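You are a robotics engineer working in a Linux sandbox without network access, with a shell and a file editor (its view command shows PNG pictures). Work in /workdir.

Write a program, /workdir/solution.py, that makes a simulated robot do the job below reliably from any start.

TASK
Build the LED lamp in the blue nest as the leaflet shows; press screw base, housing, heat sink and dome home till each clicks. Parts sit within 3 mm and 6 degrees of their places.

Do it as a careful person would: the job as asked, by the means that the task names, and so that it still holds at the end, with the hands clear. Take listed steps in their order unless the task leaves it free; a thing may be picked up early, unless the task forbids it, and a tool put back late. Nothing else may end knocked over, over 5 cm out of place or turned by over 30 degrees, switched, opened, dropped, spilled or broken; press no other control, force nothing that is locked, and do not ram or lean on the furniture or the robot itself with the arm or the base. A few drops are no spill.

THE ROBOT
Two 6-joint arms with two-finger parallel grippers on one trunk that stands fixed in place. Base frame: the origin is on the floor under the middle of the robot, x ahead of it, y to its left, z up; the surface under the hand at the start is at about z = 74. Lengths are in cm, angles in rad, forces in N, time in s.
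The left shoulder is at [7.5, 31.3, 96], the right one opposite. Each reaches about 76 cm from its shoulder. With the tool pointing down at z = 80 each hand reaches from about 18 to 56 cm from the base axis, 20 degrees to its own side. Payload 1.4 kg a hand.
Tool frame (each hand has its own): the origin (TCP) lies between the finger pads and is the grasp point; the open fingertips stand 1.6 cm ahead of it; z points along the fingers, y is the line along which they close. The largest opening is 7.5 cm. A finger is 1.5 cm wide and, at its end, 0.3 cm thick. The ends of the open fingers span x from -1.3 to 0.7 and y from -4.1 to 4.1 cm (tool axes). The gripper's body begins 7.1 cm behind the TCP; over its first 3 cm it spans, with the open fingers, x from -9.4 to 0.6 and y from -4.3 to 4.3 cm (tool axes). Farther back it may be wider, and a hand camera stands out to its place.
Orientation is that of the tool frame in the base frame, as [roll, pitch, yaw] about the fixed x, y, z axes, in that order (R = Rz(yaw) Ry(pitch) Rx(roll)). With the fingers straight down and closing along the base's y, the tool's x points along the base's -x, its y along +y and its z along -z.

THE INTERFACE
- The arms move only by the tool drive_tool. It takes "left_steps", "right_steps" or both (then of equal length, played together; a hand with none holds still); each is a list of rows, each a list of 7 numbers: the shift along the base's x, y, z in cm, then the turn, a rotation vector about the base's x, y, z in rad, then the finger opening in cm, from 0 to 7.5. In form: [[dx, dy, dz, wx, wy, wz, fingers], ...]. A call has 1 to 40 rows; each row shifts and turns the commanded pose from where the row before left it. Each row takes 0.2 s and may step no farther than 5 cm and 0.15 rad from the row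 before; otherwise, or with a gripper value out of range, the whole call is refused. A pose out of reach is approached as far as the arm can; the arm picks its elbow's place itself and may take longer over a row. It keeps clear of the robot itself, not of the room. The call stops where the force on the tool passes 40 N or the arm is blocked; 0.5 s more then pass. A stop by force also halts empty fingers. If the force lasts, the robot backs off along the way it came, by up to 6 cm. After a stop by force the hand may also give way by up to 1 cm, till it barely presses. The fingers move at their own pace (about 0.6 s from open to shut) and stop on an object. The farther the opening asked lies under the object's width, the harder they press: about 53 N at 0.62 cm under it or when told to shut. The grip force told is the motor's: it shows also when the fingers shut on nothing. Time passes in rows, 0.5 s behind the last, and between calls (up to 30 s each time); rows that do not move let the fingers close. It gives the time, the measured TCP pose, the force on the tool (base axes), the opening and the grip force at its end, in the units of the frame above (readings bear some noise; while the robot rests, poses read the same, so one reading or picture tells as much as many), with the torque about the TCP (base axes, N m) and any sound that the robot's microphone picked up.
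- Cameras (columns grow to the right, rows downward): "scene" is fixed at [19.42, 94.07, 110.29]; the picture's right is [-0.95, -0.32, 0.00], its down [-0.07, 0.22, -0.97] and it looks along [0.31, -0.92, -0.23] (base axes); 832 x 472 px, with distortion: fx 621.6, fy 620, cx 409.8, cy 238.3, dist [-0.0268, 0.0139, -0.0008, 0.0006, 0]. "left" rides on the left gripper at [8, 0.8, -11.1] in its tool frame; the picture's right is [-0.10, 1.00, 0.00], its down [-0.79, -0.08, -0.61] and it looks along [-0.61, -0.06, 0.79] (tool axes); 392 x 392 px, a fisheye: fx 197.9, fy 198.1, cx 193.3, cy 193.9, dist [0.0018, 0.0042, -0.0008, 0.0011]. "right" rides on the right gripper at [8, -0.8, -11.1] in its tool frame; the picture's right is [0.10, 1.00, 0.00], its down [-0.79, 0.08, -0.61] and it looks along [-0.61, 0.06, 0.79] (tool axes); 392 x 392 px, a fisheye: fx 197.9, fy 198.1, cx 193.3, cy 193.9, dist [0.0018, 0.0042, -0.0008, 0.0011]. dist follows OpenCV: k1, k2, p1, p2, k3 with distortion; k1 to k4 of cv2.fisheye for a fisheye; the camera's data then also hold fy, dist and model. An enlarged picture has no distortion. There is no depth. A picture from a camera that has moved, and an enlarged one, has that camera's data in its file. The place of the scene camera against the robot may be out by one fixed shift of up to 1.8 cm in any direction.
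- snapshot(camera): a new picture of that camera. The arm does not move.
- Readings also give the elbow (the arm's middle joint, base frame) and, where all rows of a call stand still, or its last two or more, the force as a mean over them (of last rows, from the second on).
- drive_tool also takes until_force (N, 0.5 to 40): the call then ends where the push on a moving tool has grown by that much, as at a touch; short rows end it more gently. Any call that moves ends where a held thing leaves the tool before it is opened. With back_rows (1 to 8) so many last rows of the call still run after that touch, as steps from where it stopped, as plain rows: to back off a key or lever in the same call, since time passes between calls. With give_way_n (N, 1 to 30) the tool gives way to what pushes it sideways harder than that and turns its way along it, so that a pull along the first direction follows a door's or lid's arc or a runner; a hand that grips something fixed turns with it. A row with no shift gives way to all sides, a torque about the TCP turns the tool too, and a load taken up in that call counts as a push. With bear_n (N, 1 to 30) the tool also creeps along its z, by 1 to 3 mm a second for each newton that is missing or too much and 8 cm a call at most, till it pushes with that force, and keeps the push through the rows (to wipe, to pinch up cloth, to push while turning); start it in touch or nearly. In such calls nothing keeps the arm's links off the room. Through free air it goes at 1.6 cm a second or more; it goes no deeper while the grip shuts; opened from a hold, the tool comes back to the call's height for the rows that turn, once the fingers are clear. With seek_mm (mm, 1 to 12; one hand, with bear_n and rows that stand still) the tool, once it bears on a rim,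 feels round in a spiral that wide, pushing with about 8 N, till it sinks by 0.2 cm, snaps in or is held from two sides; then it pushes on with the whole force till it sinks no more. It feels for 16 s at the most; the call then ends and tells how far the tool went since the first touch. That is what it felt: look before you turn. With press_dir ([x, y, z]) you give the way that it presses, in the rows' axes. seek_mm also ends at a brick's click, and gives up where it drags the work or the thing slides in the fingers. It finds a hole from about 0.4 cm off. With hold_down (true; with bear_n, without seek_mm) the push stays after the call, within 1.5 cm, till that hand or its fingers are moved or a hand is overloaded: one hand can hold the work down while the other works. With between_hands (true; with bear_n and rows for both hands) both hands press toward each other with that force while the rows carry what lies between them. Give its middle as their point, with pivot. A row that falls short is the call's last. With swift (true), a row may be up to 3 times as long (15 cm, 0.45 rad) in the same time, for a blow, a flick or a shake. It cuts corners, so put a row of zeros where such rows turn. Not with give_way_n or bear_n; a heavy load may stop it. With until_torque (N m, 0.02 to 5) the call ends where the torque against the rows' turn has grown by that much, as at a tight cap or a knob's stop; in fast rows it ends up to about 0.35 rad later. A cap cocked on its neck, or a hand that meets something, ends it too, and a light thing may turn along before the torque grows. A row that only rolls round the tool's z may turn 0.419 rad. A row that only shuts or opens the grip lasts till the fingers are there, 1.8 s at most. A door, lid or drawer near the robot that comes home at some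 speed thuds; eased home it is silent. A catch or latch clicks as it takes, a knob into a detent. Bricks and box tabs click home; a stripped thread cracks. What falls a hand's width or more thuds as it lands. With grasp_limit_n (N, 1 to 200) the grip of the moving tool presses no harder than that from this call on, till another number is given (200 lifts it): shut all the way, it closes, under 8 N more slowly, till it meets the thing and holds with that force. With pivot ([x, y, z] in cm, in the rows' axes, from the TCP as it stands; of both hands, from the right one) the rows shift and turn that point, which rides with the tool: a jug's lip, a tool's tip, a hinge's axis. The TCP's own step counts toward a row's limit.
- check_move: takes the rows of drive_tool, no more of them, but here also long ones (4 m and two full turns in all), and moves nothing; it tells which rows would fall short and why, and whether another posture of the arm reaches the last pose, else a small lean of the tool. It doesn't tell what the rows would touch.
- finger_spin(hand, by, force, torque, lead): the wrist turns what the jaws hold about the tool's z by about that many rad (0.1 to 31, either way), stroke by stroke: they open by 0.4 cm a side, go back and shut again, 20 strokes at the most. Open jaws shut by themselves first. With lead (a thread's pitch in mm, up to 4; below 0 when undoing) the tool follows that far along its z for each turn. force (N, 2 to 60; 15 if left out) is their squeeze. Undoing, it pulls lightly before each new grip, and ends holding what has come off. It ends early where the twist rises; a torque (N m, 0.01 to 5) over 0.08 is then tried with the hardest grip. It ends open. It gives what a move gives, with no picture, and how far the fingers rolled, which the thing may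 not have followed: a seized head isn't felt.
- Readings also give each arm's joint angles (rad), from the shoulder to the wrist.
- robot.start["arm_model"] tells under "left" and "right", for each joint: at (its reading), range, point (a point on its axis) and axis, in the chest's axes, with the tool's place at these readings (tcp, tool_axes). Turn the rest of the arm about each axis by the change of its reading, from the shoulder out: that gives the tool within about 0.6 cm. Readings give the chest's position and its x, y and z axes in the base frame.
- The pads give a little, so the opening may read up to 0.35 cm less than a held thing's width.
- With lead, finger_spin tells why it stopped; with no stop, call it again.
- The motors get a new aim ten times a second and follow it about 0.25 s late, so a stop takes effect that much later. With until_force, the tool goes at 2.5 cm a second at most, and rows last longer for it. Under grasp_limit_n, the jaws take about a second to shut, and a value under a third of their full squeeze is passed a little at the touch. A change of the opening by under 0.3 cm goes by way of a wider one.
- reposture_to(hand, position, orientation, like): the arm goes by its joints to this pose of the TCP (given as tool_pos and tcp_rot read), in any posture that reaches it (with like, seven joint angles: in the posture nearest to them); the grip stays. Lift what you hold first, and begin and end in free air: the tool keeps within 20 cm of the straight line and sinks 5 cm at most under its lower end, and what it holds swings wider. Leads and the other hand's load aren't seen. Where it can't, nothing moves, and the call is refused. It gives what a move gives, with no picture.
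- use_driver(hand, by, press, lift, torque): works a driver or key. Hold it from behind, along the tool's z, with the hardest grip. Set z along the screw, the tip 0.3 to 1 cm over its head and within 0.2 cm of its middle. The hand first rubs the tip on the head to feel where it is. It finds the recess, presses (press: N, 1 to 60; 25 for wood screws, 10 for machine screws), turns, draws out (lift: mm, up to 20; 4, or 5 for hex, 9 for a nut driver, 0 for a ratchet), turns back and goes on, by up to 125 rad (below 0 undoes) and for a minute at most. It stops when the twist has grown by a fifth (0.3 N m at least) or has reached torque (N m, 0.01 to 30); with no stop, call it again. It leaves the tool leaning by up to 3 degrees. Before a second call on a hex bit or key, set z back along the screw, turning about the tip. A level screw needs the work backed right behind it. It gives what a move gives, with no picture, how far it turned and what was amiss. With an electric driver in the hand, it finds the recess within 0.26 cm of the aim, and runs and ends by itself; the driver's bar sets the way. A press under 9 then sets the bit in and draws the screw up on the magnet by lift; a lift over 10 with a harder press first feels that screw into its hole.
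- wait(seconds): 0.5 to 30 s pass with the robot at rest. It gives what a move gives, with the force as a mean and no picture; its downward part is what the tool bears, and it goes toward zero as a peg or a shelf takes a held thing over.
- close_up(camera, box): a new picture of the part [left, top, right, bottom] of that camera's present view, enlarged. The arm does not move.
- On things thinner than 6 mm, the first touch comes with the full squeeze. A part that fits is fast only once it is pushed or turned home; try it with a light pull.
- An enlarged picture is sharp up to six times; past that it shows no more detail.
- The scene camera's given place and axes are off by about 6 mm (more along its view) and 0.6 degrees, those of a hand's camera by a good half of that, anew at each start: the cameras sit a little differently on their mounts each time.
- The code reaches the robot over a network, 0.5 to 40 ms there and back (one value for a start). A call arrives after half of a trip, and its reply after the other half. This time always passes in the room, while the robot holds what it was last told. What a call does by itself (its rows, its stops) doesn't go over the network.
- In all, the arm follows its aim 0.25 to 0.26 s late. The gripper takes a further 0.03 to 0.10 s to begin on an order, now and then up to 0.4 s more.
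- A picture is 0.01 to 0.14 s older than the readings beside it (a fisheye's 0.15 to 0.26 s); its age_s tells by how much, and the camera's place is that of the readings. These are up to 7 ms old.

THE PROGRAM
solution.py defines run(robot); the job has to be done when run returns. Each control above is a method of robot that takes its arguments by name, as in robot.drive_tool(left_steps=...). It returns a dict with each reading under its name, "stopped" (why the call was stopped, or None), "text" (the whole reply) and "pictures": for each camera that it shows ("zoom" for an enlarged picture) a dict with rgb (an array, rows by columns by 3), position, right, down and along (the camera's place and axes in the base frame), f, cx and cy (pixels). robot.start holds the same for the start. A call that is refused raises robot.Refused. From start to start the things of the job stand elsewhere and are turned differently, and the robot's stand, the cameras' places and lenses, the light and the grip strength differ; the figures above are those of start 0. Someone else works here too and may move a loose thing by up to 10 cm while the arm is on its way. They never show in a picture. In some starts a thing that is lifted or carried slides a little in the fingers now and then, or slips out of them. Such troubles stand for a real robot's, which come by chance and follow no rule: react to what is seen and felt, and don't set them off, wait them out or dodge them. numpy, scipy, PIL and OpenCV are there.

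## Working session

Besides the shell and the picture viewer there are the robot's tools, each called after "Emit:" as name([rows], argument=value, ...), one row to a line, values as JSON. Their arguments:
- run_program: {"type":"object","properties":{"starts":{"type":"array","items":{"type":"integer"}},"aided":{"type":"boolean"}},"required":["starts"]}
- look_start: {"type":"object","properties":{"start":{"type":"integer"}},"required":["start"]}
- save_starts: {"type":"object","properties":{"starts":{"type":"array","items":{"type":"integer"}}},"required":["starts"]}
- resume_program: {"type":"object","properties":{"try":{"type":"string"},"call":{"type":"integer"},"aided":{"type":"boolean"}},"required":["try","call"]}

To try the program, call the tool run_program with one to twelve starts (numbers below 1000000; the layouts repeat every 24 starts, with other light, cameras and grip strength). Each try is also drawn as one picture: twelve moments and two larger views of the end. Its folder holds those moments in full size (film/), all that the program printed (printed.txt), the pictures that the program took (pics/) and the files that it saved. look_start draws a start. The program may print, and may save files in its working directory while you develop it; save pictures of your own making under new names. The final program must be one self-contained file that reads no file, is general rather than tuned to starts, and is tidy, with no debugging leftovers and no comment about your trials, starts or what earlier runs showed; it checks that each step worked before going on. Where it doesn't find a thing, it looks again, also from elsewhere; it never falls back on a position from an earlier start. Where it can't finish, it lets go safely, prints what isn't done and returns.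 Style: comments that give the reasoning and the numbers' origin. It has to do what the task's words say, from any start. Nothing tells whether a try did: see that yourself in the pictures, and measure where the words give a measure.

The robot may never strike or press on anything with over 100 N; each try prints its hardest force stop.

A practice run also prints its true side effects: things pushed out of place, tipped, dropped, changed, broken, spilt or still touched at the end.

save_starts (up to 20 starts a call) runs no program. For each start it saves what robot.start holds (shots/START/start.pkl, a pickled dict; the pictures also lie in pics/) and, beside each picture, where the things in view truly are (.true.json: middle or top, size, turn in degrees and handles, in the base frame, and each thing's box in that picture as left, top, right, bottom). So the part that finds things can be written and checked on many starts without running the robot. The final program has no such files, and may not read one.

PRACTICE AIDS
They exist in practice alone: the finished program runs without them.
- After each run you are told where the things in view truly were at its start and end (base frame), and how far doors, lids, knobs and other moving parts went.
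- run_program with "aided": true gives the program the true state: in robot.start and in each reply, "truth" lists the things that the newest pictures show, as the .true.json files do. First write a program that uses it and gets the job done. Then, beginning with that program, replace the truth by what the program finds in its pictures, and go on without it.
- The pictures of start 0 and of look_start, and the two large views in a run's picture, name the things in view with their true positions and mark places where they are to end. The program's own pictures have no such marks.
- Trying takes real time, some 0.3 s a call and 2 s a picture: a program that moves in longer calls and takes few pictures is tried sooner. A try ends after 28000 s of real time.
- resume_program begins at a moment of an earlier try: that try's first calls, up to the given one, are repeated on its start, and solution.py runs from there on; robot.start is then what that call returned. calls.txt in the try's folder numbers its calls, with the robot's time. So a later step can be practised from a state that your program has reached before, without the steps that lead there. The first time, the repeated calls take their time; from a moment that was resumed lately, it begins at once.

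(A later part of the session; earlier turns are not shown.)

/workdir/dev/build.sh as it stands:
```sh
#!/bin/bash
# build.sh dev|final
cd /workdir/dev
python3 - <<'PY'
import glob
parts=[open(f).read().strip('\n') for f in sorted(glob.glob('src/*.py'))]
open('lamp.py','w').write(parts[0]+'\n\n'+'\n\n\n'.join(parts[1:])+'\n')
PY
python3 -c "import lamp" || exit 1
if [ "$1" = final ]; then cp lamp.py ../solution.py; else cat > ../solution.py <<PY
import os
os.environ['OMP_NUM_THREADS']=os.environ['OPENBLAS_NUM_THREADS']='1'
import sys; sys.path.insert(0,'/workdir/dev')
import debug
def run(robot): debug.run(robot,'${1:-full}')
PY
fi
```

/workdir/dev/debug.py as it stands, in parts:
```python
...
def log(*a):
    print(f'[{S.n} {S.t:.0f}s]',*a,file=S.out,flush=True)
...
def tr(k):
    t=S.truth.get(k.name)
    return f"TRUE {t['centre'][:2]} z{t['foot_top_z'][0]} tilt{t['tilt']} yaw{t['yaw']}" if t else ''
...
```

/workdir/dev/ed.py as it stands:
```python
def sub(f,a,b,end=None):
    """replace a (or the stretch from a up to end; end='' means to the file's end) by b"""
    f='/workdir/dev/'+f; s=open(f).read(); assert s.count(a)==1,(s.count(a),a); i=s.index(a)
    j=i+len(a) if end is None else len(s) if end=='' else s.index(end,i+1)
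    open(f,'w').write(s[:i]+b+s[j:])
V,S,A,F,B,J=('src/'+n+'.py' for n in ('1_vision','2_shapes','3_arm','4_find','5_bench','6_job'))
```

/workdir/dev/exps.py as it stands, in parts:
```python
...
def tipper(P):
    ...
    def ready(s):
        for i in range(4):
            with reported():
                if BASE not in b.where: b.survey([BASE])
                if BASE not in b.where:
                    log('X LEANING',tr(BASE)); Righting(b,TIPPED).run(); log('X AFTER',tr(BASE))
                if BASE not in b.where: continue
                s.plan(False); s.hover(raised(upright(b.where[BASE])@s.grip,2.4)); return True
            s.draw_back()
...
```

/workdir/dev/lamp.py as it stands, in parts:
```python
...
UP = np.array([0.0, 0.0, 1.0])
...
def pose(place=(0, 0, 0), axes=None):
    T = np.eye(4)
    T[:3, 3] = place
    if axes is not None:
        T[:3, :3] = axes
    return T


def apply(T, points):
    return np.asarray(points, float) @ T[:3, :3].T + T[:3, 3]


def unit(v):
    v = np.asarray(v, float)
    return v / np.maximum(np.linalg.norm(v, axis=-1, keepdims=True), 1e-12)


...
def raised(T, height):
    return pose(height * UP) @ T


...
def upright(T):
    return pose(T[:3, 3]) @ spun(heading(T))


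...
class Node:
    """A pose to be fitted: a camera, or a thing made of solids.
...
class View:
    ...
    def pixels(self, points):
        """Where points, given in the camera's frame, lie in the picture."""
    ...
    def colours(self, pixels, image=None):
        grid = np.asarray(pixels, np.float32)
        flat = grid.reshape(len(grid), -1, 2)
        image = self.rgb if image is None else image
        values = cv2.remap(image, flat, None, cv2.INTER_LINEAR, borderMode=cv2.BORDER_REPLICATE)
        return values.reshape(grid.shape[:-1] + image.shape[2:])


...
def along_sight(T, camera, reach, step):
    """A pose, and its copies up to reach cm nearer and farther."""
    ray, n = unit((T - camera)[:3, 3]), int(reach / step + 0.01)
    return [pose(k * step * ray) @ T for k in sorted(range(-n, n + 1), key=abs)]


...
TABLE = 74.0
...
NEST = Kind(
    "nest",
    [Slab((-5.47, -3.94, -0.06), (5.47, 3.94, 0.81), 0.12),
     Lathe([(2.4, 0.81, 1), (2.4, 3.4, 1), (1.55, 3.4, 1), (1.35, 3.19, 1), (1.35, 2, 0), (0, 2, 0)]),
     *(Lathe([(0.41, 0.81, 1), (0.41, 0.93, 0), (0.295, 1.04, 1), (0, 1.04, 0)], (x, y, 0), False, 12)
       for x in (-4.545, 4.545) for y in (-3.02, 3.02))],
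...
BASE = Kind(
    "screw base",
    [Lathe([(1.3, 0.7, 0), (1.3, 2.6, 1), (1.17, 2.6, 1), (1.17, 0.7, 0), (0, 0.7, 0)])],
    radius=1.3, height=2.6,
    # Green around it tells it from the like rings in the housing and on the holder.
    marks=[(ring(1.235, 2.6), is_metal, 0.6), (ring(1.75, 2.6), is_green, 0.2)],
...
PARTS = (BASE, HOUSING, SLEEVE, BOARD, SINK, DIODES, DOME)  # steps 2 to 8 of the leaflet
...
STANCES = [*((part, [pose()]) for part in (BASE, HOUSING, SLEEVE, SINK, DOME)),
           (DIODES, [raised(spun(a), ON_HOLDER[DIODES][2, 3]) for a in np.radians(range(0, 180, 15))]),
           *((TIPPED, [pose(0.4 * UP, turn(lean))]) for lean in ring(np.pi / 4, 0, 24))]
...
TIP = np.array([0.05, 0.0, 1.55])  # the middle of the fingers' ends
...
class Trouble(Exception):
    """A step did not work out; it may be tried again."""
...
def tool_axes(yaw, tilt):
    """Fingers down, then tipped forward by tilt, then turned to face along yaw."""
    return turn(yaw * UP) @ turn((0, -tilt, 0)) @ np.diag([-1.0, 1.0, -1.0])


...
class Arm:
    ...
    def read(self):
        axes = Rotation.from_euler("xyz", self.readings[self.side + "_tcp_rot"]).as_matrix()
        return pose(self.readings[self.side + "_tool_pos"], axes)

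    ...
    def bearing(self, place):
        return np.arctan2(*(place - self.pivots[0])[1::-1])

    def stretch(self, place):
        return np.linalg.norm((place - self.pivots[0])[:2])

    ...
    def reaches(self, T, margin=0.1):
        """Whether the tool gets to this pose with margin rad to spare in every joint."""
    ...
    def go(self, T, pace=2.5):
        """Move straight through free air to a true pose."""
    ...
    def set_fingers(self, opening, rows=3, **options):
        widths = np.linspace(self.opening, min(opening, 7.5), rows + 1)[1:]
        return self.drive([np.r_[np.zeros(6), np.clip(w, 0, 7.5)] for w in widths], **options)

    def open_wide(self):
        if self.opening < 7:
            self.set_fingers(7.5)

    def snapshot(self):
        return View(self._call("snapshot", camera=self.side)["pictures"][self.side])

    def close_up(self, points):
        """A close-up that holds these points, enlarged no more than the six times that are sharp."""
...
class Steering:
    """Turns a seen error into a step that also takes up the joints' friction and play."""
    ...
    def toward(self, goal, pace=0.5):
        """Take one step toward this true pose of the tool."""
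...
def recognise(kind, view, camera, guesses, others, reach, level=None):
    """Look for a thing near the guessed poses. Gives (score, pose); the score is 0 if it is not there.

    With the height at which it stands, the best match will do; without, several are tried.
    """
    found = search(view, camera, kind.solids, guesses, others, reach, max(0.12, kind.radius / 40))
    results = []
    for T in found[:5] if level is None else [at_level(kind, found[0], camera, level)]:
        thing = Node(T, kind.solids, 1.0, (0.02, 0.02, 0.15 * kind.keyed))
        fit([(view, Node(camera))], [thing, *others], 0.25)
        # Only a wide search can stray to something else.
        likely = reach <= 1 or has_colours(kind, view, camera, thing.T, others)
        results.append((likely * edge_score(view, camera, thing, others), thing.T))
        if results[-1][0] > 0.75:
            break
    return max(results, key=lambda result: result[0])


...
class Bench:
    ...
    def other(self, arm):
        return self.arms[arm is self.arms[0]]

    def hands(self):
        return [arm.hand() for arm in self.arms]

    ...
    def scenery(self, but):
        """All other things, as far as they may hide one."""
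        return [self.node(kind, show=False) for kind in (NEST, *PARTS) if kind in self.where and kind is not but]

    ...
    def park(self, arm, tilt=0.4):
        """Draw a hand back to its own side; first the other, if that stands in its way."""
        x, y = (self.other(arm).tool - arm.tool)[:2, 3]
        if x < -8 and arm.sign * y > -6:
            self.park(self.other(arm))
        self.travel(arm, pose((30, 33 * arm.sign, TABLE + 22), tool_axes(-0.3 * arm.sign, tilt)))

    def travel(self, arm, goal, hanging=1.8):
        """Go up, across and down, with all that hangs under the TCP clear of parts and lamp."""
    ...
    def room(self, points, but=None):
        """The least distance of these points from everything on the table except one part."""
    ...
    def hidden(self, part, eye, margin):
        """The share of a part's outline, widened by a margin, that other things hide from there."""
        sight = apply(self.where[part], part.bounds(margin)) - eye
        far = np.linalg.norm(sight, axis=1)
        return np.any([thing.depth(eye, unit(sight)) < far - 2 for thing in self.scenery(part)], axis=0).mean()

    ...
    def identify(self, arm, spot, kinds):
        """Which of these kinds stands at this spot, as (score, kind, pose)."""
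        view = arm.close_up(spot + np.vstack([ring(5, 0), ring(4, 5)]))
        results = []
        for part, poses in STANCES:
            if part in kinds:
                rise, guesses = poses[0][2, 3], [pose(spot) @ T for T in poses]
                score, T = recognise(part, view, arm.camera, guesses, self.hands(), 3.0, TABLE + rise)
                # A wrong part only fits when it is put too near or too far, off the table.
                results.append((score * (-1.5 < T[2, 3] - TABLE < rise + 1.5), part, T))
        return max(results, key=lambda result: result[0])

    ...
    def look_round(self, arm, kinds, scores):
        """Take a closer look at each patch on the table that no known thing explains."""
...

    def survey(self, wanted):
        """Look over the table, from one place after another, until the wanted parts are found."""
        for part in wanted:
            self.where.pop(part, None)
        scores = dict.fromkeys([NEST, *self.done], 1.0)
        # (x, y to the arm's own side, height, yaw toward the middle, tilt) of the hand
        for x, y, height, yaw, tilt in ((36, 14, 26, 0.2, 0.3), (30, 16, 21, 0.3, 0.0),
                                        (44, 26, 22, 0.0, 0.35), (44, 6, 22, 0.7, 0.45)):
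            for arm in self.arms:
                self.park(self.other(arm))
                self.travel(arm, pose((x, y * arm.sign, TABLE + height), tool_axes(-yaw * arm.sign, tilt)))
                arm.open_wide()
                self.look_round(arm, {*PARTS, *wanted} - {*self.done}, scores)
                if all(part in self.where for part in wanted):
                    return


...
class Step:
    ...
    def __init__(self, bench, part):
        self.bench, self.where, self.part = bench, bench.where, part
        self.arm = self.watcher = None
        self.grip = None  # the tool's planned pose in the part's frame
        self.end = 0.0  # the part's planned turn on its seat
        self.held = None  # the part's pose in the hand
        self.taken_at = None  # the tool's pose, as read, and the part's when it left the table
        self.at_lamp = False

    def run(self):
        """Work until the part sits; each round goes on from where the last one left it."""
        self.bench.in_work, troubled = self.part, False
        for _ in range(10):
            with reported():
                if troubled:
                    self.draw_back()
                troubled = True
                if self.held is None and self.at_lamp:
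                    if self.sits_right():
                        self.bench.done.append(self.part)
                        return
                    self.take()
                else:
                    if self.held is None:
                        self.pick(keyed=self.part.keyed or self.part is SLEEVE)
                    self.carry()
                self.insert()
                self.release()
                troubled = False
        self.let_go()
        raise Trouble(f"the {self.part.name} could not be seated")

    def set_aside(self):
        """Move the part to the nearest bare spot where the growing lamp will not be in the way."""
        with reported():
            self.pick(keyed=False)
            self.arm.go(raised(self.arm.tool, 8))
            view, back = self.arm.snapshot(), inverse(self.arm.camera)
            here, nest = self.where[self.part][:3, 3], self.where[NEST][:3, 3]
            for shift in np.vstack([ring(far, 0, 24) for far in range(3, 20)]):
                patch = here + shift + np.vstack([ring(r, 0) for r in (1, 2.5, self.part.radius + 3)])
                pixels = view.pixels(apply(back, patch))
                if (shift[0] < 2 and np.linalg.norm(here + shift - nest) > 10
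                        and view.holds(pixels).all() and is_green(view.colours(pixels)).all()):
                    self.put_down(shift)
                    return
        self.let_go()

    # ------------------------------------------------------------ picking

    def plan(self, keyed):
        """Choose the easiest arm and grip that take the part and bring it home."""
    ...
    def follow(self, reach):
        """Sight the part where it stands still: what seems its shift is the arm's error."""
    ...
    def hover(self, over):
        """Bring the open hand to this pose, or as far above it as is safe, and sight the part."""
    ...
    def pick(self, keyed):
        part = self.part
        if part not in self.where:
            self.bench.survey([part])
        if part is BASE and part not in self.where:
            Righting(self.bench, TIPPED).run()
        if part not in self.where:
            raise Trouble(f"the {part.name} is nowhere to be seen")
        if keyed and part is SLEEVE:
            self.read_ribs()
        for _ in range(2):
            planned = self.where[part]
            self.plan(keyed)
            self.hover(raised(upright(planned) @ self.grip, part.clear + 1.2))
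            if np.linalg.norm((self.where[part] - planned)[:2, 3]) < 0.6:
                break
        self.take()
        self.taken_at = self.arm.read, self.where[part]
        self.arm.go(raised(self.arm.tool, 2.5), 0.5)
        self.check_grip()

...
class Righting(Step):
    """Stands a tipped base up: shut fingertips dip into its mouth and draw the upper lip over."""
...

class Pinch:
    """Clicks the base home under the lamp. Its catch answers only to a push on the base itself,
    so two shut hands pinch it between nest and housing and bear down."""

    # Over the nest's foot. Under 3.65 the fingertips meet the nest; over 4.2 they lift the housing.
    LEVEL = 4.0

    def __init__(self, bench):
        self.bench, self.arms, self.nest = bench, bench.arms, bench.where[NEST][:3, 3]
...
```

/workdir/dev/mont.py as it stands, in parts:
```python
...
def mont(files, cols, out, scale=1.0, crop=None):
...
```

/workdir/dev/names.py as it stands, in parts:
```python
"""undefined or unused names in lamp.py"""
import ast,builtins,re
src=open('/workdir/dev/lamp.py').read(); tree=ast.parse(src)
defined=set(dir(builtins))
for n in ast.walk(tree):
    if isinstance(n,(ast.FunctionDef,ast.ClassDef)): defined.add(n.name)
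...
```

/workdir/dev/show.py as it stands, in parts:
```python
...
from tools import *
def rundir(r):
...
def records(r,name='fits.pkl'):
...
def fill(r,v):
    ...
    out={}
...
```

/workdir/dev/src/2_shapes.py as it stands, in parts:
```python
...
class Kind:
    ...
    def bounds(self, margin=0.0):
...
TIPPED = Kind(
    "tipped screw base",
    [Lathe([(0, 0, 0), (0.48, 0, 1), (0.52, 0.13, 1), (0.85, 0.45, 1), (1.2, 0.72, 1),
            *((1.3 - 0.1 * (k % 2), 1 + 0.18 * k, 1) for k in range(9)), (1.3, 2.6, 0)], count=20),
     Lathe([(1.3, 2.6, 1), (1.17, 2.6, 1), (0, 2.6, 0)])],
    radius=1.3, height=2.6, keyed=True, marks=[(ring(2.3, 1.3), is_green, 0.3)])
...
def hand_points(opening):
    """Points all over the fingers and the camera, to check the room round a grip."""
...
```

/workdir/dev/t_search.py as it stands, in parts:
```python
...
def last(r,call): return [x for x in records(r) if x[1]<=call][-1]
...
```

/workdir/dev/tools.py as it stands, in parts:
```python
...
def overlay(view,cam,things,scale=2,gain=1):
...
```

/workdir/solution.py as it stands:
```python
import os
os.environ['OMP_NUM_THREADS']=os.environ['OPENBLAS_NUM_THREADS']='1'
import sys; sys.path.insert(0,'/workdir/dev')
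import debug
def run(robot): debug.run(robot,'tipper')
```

View /tmp/m.png

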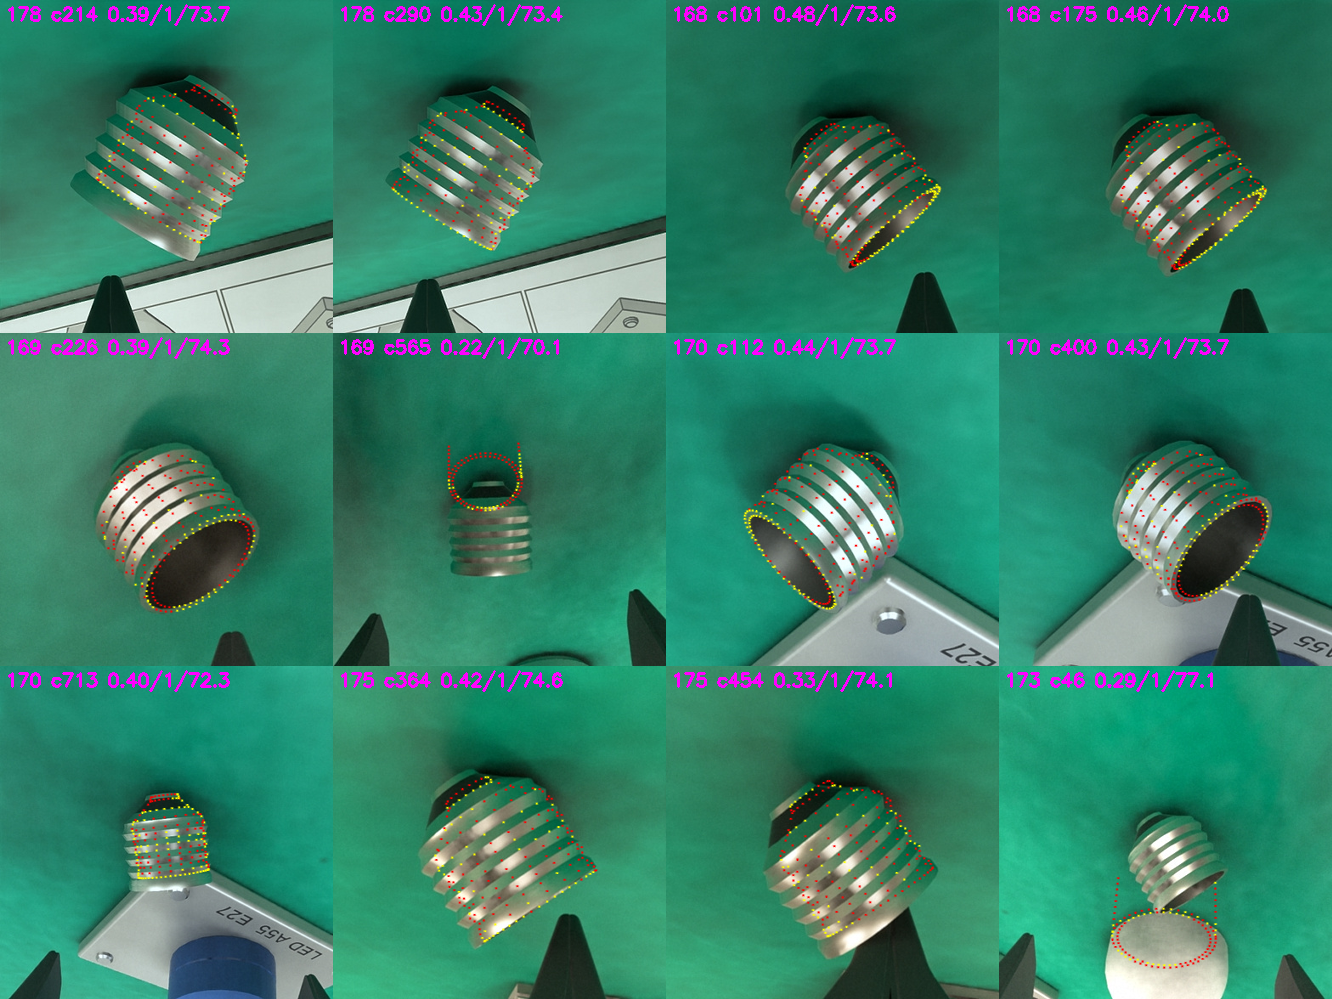

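```bash
cd /workdir/dev && cat > t_c.py <<'E'
from show import *
from scipy.signal import find_peaks
z=np.arange(0.5,2.7,0.01)
for s in (178,168,170,175,173):
    r=f'52.{s}'; k=0
    for rec in records(r):
        if rec[1]>30: break
        v,c=rec[2][0]; t=rec[3][0]
        if len(t.solids)==1 and getattr(t.solids[0],'profile',np.zeros((1,1)))[0,0]==1.3 and t.quality>.85 and np.linalg.norm((t.T-c.T)[:3,3])<15 and k<2:
            k+=1; fill(r,v); e=apply(inverse(t.T),c.T[:3,3]); a=np.arctan2(e[1],e[0]); el=np.arctan2(e[2]-1.6,np.hypot(*e[:2])-1.3)
            out=[]
            for offs in ([-.3,-.15,0,.15,.3],[-1.15,-1.05,1.05,1.15]):
                g=0
                for b in a+np.array(offs):
                    P=apply(t.T,np.c_[1.3*np.cos(b)+0*z,1.3*np.sin(b)+0*z,z]); g=g+v.colours(v.pixels(apply(inverse(c.T),P)))[:,0]/len(offs)
                d=np.gradient(cv2.GaussianBlur(g,(0,0),1.5).ravel())
                out.append(' '.join(f'{z[i]:.2f}{"+-"[int(d[i]<0)]}' for i in find_peaks(abs(d),height=1.0,distance=6)[0]))
            print(s,f'{np.degrees(el):.0f}',out[0],'|',out[1])
E
OMP_NUM_THREADS=1 python3 t_c.py
```

```text
178 35 0.71+ 0.78+ 0.88- 0.98+ 1.24- 1.34+ 1.60- 1.70+ 1.96- 2.06+ 2.32- 2.60+ 2.67- | 0.96+ 1.35+ 1.71+ 2.03- 2.39- 2.59+
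178 35 0.71+ 0.78+ 0.88- 0.98+ 1.24- 1.34+ 1.60- 1.70+ 1.96- 2.06+ 2.32- 2.60+ 2.67- | 0.97+ 1.35+ 1.71+ 2.03- 2.39- 2.60+
173 47 0.82+ 0.88- 0.98+ 1.28- 1.34+ 1.64- 1.71+ 2.00- 2.07+ 2.36- 2.60+ | 0.96+ 1.34+ 1.72+ 2.07+ 2.40- 2.59+
173 47 0.82+ 0.88- 0.98+ 1.28- 1.34+ 1.64- 1.71+ 2.00- 2.07+ 2.36- 2.60+ | 0.96+ 1.34+ 1.72+ 2.07+ 2.40- 2.59+
```

```bash
cd /workdir/dev && sed -i 's/1 + 0.18 \* k, 1) for k/0.98 + 0.18 * k, 1) for k/' src/2_shapes.py && ./build.sh tipper && cat > t_b.py <<'E'
from show import *
import time
ims=[]
for s,calls in ((178,[214,290]),(168,[101,175]),(169,[226]),(170,[112,400,713,789,865]),(175,[364,454])):
    r=f'52.{s}'; last={}
    for rec in records(r):
        if rec[1] in calls: last[rec[1]]=rec
        if rec[1]>max(calls): break
    for call,rec in last.items():
        v,c=rec[2][0]; fill(r,v); things=rec[3]; t=time.time()
        G=along_sight(things[0].guess,c.T,3.6,0.6); o=np.argsort([np.linalg.norm((g-c.T)[:3,3]) for g in G])
        R=[recognise(TIPPED,v,c.T,[G[i]],things[1:],1.5) for i in o]
        sc,T=max(R,key=lambda x:x[0])
        print(s,call,*[f'{x[0]:.2f}'[1:] for x in R],f'z{T[2,3]:.1f} {time.time()-t:.1f}s')
        im=overlay(v,c,[Node(T,TIPPED.solids)],.7); cv2.putText(im,f'{s} c{call} {sc:.2f}',(5,20),0,.6,(255,0,255),2); ims.append(im)
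mont(ims,6,'/tmp/m.png')
E
OMP_NUM_THREADS=1 python3 t_b.py
```

```text
178 214 .90 .90 .90 .91 .44 .42 .40 .40 .38 .38 .30 .44 .43 z74.8 0.8s
178 290 .86 .87 .88 .88 .88 .39 .41 .43 .49 .39 .30 .40 .35 z74.1 0.7s
168 101 .32 .90 .89 .89 .89 .89 .46 .47 .45 .39 .38 .35 .35 z74.6 1.0s
168 175 .33 .88 .88 .88 .88 .88 .43 .45 .45 .39 .37 .33 .33 z75.0 1.0s
169 226 .42 .53 .91 .91 .92 .52 .41 .39 .39 .37 .36 .29 .32 z75.6 1.5s
170 112 .46 .85 .85 .85 .86 .86 .74 .45 .46 .40 .35 .35 .33 z74.5 1.1s
170 400 .51 .94 .94 .95 .95 .95 .49 .41 .42 .39 .39 .35 .39 z74.4 1.5s
170 713 .45 .45 .79 .79 .28 .39 .43 .45 .33 .34 .29 .29 .51 z74.4 0.7s
170 789 .40 .83 .82 .81 .81 .38 .37 .40 .44 .39 .35 .36 .31 z74.4 0.7s
170 865 .80 .44 .45 .81 .80 .39 .40 .41 .39 .36 .36 .35 .23 z74.4 0.7s
175 364 .55 .93 .93 .93 .93 .40 .39 .39 .43 .60 .58 .59 .43 z75.4 0.9s
175 454 .37 .34 .41 .41 .25 .31 .23 .25 .23 .27 .30 .32 .32 z75.4 0.9s
```

```bash
cd /workdir/dev && python3 - <<'E'
from ed import *
sub(B,'''Which of these kinds stands at this spot, as (score, kind, pose).''','''Which part stands at this spot, by the shapes of these kinds. Gives (score, part, pose).''')
sub(B,'''        for part, poses in STANCES:''','''        for kind, poses in STANCES:
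            if kind in kinds:
                rise, guesses = poses[0][2, 3], [pose(spot) @ T for T in poses]
                score, T = recognise(kind, view, arm.camera, guesses, self.hands(), 3.0, TABLE + rise)
                # A wrong part only fits when it is put too near or too far, off the table.
                score *= -1.5 < T[2, 3] - TABLE < rise + 1.5
                results.append((score, BASE if kind is TIPPED else kind, T))
''',end='        return max(results')
sub(B,'''    def survey(self, wanted):''','''    def survey(self, wanted, first=0):
        """Look over the table, from one place after another, until the wanted parts are found."""
        for part in wanted:
            self.where.pop(part, None)
        scores = dict.fromkeys([NEST, *self.done], 1.0)
        kinds = {*PARTS, TIPPED} if wanted == [BASE] else {*PARTS} - {*self.done}
        # (x, y to the arm's own side, height, yaw toward the middle, tilt) of the hand
        places = ((36, 14, 26, 0.2, 0.3), (30, 16, 21, 0.3, 0.0), (44, 26, 22, 0.0, 0.35), (44, 6, 22, 0.7, 0.45))
        posts = [(arm, pose((x, y * arm.sign, TABLE + height), tool_axes(-yaw * arm.sign, tilt)))
                 for x, y, height, yaw, tilt in places for arm in self.arms]
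        for arm, post in posts[first:] + posts[:first]:
            self.park(self.other(arm))
            self.travel(arm, post)
            arm.open_wide()
            self.look_round(arm, kinds, scores)
            if all(part in self.where for part in wanted):
                return
''',end='')
sub(J,'''            self.bench.survey([part])
        if part is BASE and part not in self.where:
            Righting(self.bench, TIPPED).run()
        if part not in self.where:
            raise Trouble(f"the {part.name} is nowhere to be seen")
''','''            self.bench.survey([part], first=self.searches)  # a view that misled once would do so again
            self.searches += 1
        if part not in self.where:
            raise Trouble(f"the {part.name} is nowhere to be seen")
        if part is BASE and self.where[part][2, 2] < np.cos(np.pi / 8):
            Righting(self.bench, part).run()
''')
sub(J,'''        self.at_lamp = False

    def run''','''        self.at_lamp = False
        self.searches = 0

    def run''')
sub(J,'''    def run(self):
        self.bench.survey([TIPPED])''','''    def run(self):
        self.arm, axes = self.choose_hand()
        self.watcher = self.bench.other(self.arm)
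        self.hover(self.way(axes)[0])
        self.arm.set_fingers(0)
        steering = Steering(self.arm)
        for stage in range(len(self.WAY)):
            self.follow(1.5)
            steering.toward(self.way(axes)[stage], pace=0.25)
        self.arm.go(raised(self.arm.tool, 2.5), 0.5)
        self.where[BASE] = pose((*self.where[BASE][:2, 3], TABLE))  # the pick's first look checks this

    def sight(self, reach):
        """At a wrong distance the thread still fits, one turn out. So each distance is fitted by itself."""
        camera, others = self.arm.camera, self.bench.hands() + self.bench.scenery(BASE)
        view = self.arm.close_up(apply(self.where[BASE], TIPPED.bounds(reach)))
        score, self.where[BASE] = max(
            (recognise(TIPPED, view, camera, [guess], others, reach)
             for guess in along_sight(self.where[BASE], camera, reach + 0.6, 0.6)), key=lambda result: result[0])
        if score < 0.6:
            del self.where[BASE]
            raise Trouble("the tipped screw base is not where it was seen")

    def way(self, axes):
        foot, side = self.where[BASE][:3, 3], unit(self.where[BASE][:3, 2] * (1, 1, 0))
        return [pose(foot + out * side + up * UP - axes @ TIP, axes) for out, up in self.WAY]

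    def choose_hand(self):
        """The nearer arm and the least twisted hand that have room, reach and a clear view all the way."""
        bench, foot = self.bench, self.where[BASE][:3, 3]
        for twist in (0, 0.4, -0.4, 0.8, -0.8):
            for arm in sorted(bench.arms, key=lambda arm: arm.stretch(foot)):
                for tilt in (0.5, 0.25, 0.7, 0.0):
                    axes = tool_axes(arm.bearing(foot) + twist, tilt)
                    if all(bench.room(apply(T, hand_points(0)), BASE) > 1.2 and arm.reaches(T, 0.05)
                           and bench.hidden(BASE, (T @ arm.mount)[:3, 3], 0.3) < 0.35 for T in self.way(axes)):
                        return arm, axes
        del self.where[BASE]
        raise Trouble("there is no way to reach the tipped screw base")


''',end='class Pinch:')
s=open('exps.py').read()
a=s.index("                if BASE not in b.where: b.survey([BASE])"); b=s.index("                s.plan(False); s.hover(raised(upright(b.where[BASE])@s.grip,2.4))")
s=s[:a]+'''                if BASE not in b.where: b.survey([BASE],i)
                if BASE not in b.where: log('X UNSEEN'); continue
                if b.where[BASE][2,2]<.92: Righting(b,BASE).run(); b.arms[0].snapshot(); b.arms[1].snapshot(); log('X AFTER',tr(BASE))
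'''+s[b:]
open('exps.py','w').write(s)
E
./build.sh tipper && python3 names.py
```

```text
undefined set()
unused []
long []
```

Emit:
run_program(starts=[178,168,169,170,173,175], aided=true)

```text
start 178: the program ran to its end; ended at 301 s after 245 calls; force stops 0; side effects: none; picture: runs/053_start178/film.png
truly, at the start (base frame, cm): driver sleeve middle [45.5, -9.9, 76.2], turned 47.0 degrees; driver board middle [43.7, 21.7, 77.7], turned -119.0 degrees; diode board middle [46.2, 26.3, 76.3], turned -119.0 degrees; screw base middle [63.1, 7.5, 75.3], turned -155.0 degrees; lamp housing middle [63.2, -1.8, 76.1], turned 23.0 degrees; heat sink middle [34.4, -18.7, 75.0], turned -59.0 degrees; diffuser dome middle [44.3, -17.4, 75.9], turned 97.0 degrees; parts holder middle [43.7, 21.7, 75.0], turned -119.0 degrees
truly, at the end (base frame, cm): driver sleeve middle [45.5, -9.9, 76.2], turned 47.0 degrees; driver board middle [43.7, 21.7, 77.7], turned -119.0 degrees; diode board middle [46.2, 26.3, 76.3], turned -119.0 degrees; screw base middle [51.0, 0.0, 77.3], turned -174.0 degrees; lamp housing middle [63.2, -1.8, 76.1], turned 23.0 degrees; heat sink middle [34.4, -18.7, 75.0], turned -59.0 degrees; diffuser dome middle [44.3, -17.4, 75.9], turned 97.0 degrees; parts holder middle [43.7, 21.7, 75.0], turned -119.0 degrees; leaflet middle [82.0, -6.6, 87.3], turned -85.0 degrees
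Trouble: the screw base is not where it was seen.
Trouble: the screw base is not where it was seen.
real 328s cpu 67s done 1

start 168: the program ran to its end; ended at 375 s after 299 calls; force stops 0; side effects: none; picture: runs/053_start168/film.png
truly, at the start (base frame, cm): driver sleeve middle [56.1, 6.1, 76.2], turned -142.0 degrees; driver board middle [52.2, 27.2, 77.7], turned -110.0 degrees; diode board middle [53.9, 32.1, 76.3], turned -110.0 degrees; screw base middle [32.2, 14.1, 75.3], turned 134.0 degrees; lamp housing middle [46.1, 13.4, 76.1], turned 85.0 degrees; heat sink middle [37.6, -4.6, 75.0], turned -111.0 degrees; diffuser dome middle [44.8, -16.3, 75.9], turned -89.0 degrees; parts holder middle [52.2, 27.2, 75.0], turned -110.0 degrees
truly, at the end (base frame, cm): driver sleeve middle [56.1, 6.1, 76.2], turned -142.0 degrees; driver board middle [52.2, 27.2, 77.7], turned -110.0 degrees; diode board middle [53.9, 32.1, 76.3], turned -110.0 degrees; screw base middle [51.0, 5.0, 77.3], turned 128.0 degrees; lamp housing middle [46.1, 13.4, 76.1], turned 85.0 degrees; heat sink middle [37.6, -4.6, 75.0], turned -111.0 degrees; diffuser dome middle [44.8, -16.3, 75.9], turned -89.0 degrees; parts holder middle [52.2, 27.2, 75.0], turned -110.0 degrees; leaflet middle [75.1, 10.3, 87.3], turned -105.0 degrees
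Trouble: the tipped screw base is not where it was seen.
Trouble: the tipped screw base is not where it was seen.
Trouble: the screw base is not where it was seen.
Trouble: the screw base is not where it was seen.
real 413s cpu 96s done 1

start 169: the program ran to its end; ended at 316 s after 251 calls; force stops 0; side effects: none; picture: runs/053_start169/film.png
truly, at the start (base frame, cm): driver sleeve middle [33.8, -28.3, 76.2], turned -19.0 degrees; driver board middle [48.8, 15.6, 77.7], turned -103.0 degrees; diode board middle [49.9, 20.7, 76.3], turned -103.0 degrees; screw base middle [26.4, 16.2, 75.3], turned 82.0 degrees; lamp housing middle [47.0, -25.2, 76.1], turned 115.0 degrees; heat sink middle [33.7, 2.6, 75.0], turned -5.0 degrees; diffuser dome middle [26.7, -9.1, 75.9], turned -170.0 degrees; parts holder middle [48.8, 15.6, 75.0], turned -103.0 degrees; leaflet middle [69.2, -6.5, 87.3], turned -98.0 degrees
truly, at the end (base frame, cm): driver sleeve middle [33.8, -28.3, 76.2], turned -19.0 degrees; driver board middle [48.8, 15.6, 77.7], turned -103.0 degrees; diode board middle [49.9, 20.7, 76.3], turned -103.0 degrees; screw base middle [46.0, -5.0, 77.3], turned 111.0 degrees; lamp housing middle [47.0, -25.2, 76.1], turned 115.0 degrees; heat sink middle [33.7, 2.6, 75.0], turned -5.0 degrees; diffuser dome middle [26.7, -9.1, 75.9], turned -170.0 degrees; parts holder middle [48.8, 15.6, 75.0], turned -103.0 degrees; leaflet middle [69.2, -6.5, 87.3], turned -98.0 degrees
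real 368s cpu 87s done 1

start 170: the program ran to its end; ended at 360 s after 285 calls; force stops 0; side effects: none; picture: runs/053_start170/film.png
truly, at the start (base frame, cm): driver sleeve middle [58.6, 6.5, 76.2], turned 54.0 degrees; driver board middle [49.7, 23.1, 77.7], turned -98.0 degrees; diode board middle [50.4, 28.2, 76.3], turned -98.0 degrees; screw base middle [40.1, -7.2, 75.3], turned 163.0 degrees; lamp housing middle [46.1, -15.8, 76.1], turned 50.0 degrees; heat sink middle [31.4, -3.4, 75.0], turned 56.0 degrees; diffuser dome middle [37.8, 8.3, 75.9], turned -123.0 degrees; parts holder middle [49.7, 23.1, 75.0], turned -98.0 degrees
truly, at the end (base frame, cm): driver sleeve middle [58.6, 6.5, 76.2], turned 54.0 degrees; driver board middle [49.7, 23.1, 77.7], turned -98.0 degrees; diode board middle [50.4, 28.2, 76.3], turned -98.0 degrees; screw base middle [46.0, 0.0, 77.3], turned 159.0 degrees; lamp housing middle [46.1, -15.8, 76.1], turned 50.0 degrees; heat sink middle [31.4, -3.4, 75.0], turned 56.0 degrees; diffuser dome middle [37.8, 8.3, 75.9], turned -123.0 degrees; parts holder middle [49.7, 23.1, 75.0], turned -98.0 degrees; leaflet middle [77.6, -2.5, 87.3], turned -87.0 degrees
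Trouble: the tipped screw base is not where it was seen.
real 397s cpu 87s done 1

start 173: the program ran to its end; ended at 298 s after 250 calls; force stops 0; side effects: none; picture: runs/053_start173/film.png
truly, at the start (base frame, cm): driver sleeve middle [57.8, 4.6, 76.2], turned 119.0 degrees; driver board middle [49.2, 25.3, 77.7], turned -99.0 degrees; diode board middle [50.1, 30.4, 76.3], turned -99.0 degrees; screw base middle [31.0, 2.5, 75.3], turned 7.0 degrees; lamp housing middle [46.6, -9.8, 76.1], turned 3.0 degrees; heat sink middle [30.4, -8.6, 75.0], turned 0.0 degrees; diffuser dome middle [34.4, 9.5, 75.9], turned 63.0 degrees
truly, at the end (base frame, cm): driver sleeve middle [57.8, 4.6, 76.2], turned 119.0 degrees; driver board middle [49.2, 25.3, 77.7], turned -99.0 degrees; diode board middle [50.1, 30.4, 76.3], turned -99.0 degrees; screw base middle [46.0, 5.0, 77.3], turned 13.0 degrees; lamp housing middle [46.6, -9.8, 76.1], turned 3.0 degrees; heat sink middle [30.4, -8.6, 75.0], turned 0.0 degrees; diffuser dome middle [34.4, 9.5, 75.9], turned 63.0 degrees; parts holder middle [49.2, 25.3, 75.0], turned -99.0 degrees; leaflet middle [76.1, -0.6, 87.3], turned -106.0 degrees
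Trouble: the screw base is not where it was seen.
Trouble: the screw base is not where it was seen.
real 337s cpu 64s done 1

start 175: the program ran to its end; ended at 342 s after 268 calls; force stops 0; side effects: none; picture: runs/053_start175/film.png
truly, at the start (base frame, cm): driver sleeve middle [39.8, 11.0, 76.2], turned -155.0 degrees; driver board middle [54.0, 19.7, 77.7], turned -118.0 degrees; diode board middle [56.4, 24.3, 76.3], turned -118.0 degrees; screw base middle [54.2, -20.7, 75.3], turned -148.0 degrees; lamp housing middle [40.1, -24.2, 76.1], turned -67.0 degrees; heat sink middle [46.2, -13.0, 75.0], turned -129.0 degrees; diffuser dome middle [30.8, 2.6, 75.9], turned -105.0 degrees
truly, at the end (base frame, cm): driver sleeve middle [39.8, 11.0, 76.2], turned -155.0 degrees; driver board middle [54.0, 19.7, 77.7], turned -118.0 degrees; diode board middle [56.4, 24.3, 76.3], turned -118.0 degrees; screw base middle [46.0, 0.0, 77.3], turned -124.0 degrees; lamp housing middle [40.1, -24.2, 76.1], turned -67.0 degrees; heat sink middle [46.2, -13.0, 75.0], turned -129.0 degrees; diffuser dome middle [30.8, 2.6, 75.9], turned -105.0 degrees; parts holder middle [54.0, 19.7, 75.0], turned -118.0 degrees; leaflet middle [73.0, 3.4, 87.3], turned -91.0 degrees
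real 370s cpu 85s done 1
```

```bash
cd /workdir/dev; for s in 178 168 169 170 173 175; do echo == $s; grep -h -E " X |TROUBLE|REPLY" ../runs/053_start$s/log.txt | grep -v LEANING | sed 's/TRUE \[[^]]*\]//; s/ z7[0-9.]*//; s/ yaw.*//; s/ [0-9]*s\]/]/; s/ X / /; s/is not where it was seen/gone/' | cut -c1-70 | tr '\n' ' '; echo; done
```

```text
== 178
[24] TROUBLE the screw base gone [26] TROUBLE the screw base gone [30] TIPPED dir 169  tilt46 [59] AFTER  tilt0 [73] TIPPED dir -47  tilt46 [102] AFTER  tilt0 [116] TIPPED dir 97  tilt46 [145] AFTER  tilt0 [159] TIPPED dir -119  tilt46 [236] REPLY drive_tool None ['heard: snap'] ['heard'] [245] DONE  tilt0 
== 168
[29] TIPPED dir 63  tilt46 [58] AFTER  tilt0 [74] TIPPED dir -153  tilt46 [99] TROUBLE the tipped screw base gone [128] TROUBLE the tipped screw base gone [163] AFTER  tilt0 [173] TROUBLE the screw base gone [175] TROUBLE the screw base gone [179] TIPPED dir -9  tilt46 [208] AFTER  tilt0 [222] TIPPED dir 135  tilt46 [290] REPLY drive_tool None ['heard: snap'] ['heard'] [299] DONE  tilt0 
== 169
[32] TIPPED dir 32  tilt0 [62] TIPPED dir 177  tilt46 [101] AFTER  tilt0 [117] TIPPED dir -39  tilt45 [149] AFTER  tilt0 [165] TIPPED dir 105  tilt46 [242] REPLY drive_tool None ['heard: snap'] ['heard'] [251] DONE  tilt0 
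== 170
[32] TIPPED dir 27  tilt45 [58] TROUBLE the tipped screw base gone [90] AFTER  tilt0 [105] TIPPED dir 171  tilt46 [136] AFTER  tilt0 [151] TIPPED dir -44  tilt45 [188] AFTER  tilt0 [203] TIPPED dir 99  tilt46 [276] REPLY drive_tool None ['heard: snap'] ['heard'] [285] DONE  tilt0 
== 173
[30] TIPPED dir -86  tilt46 [58] AFTER  tilt0 [75] TIPPED dir 58  tilt46 [104] AFTER  tilt0 [121] TIPPED dir -158  tilt46 [149] AFTER  tilt0 [160] TROUBLE the screw base gone [162] TROUBLE the screw base gone [166] TIPPED dir -14  tilt45 [241] REPLY drive_tool None ['heard: snap'] ['heard'] [250] DONE  tilt0 
== 175
[34] TIPPED dir 103  tilt46 [68] AFTER  tilt0 [82] TIPPED dir -112  tilt46 [116] AFTER  tilt0 [130] TIPPED dir 31  tilt46 [164] AFTER  tilt0 [178] TIPPED dir 174  tilt46 [259] REPLY drive_tool None ['heard: snap'] ['heard'] [268] DONE  tilt0 
```

```bash
cd /workdir/dev && ./build.sh full && python3 names.py && df -h /workdir | tail -1
```

```text
undefined set()
unused []
long []
/dev/vda        252G   12G   70G  15% /
```

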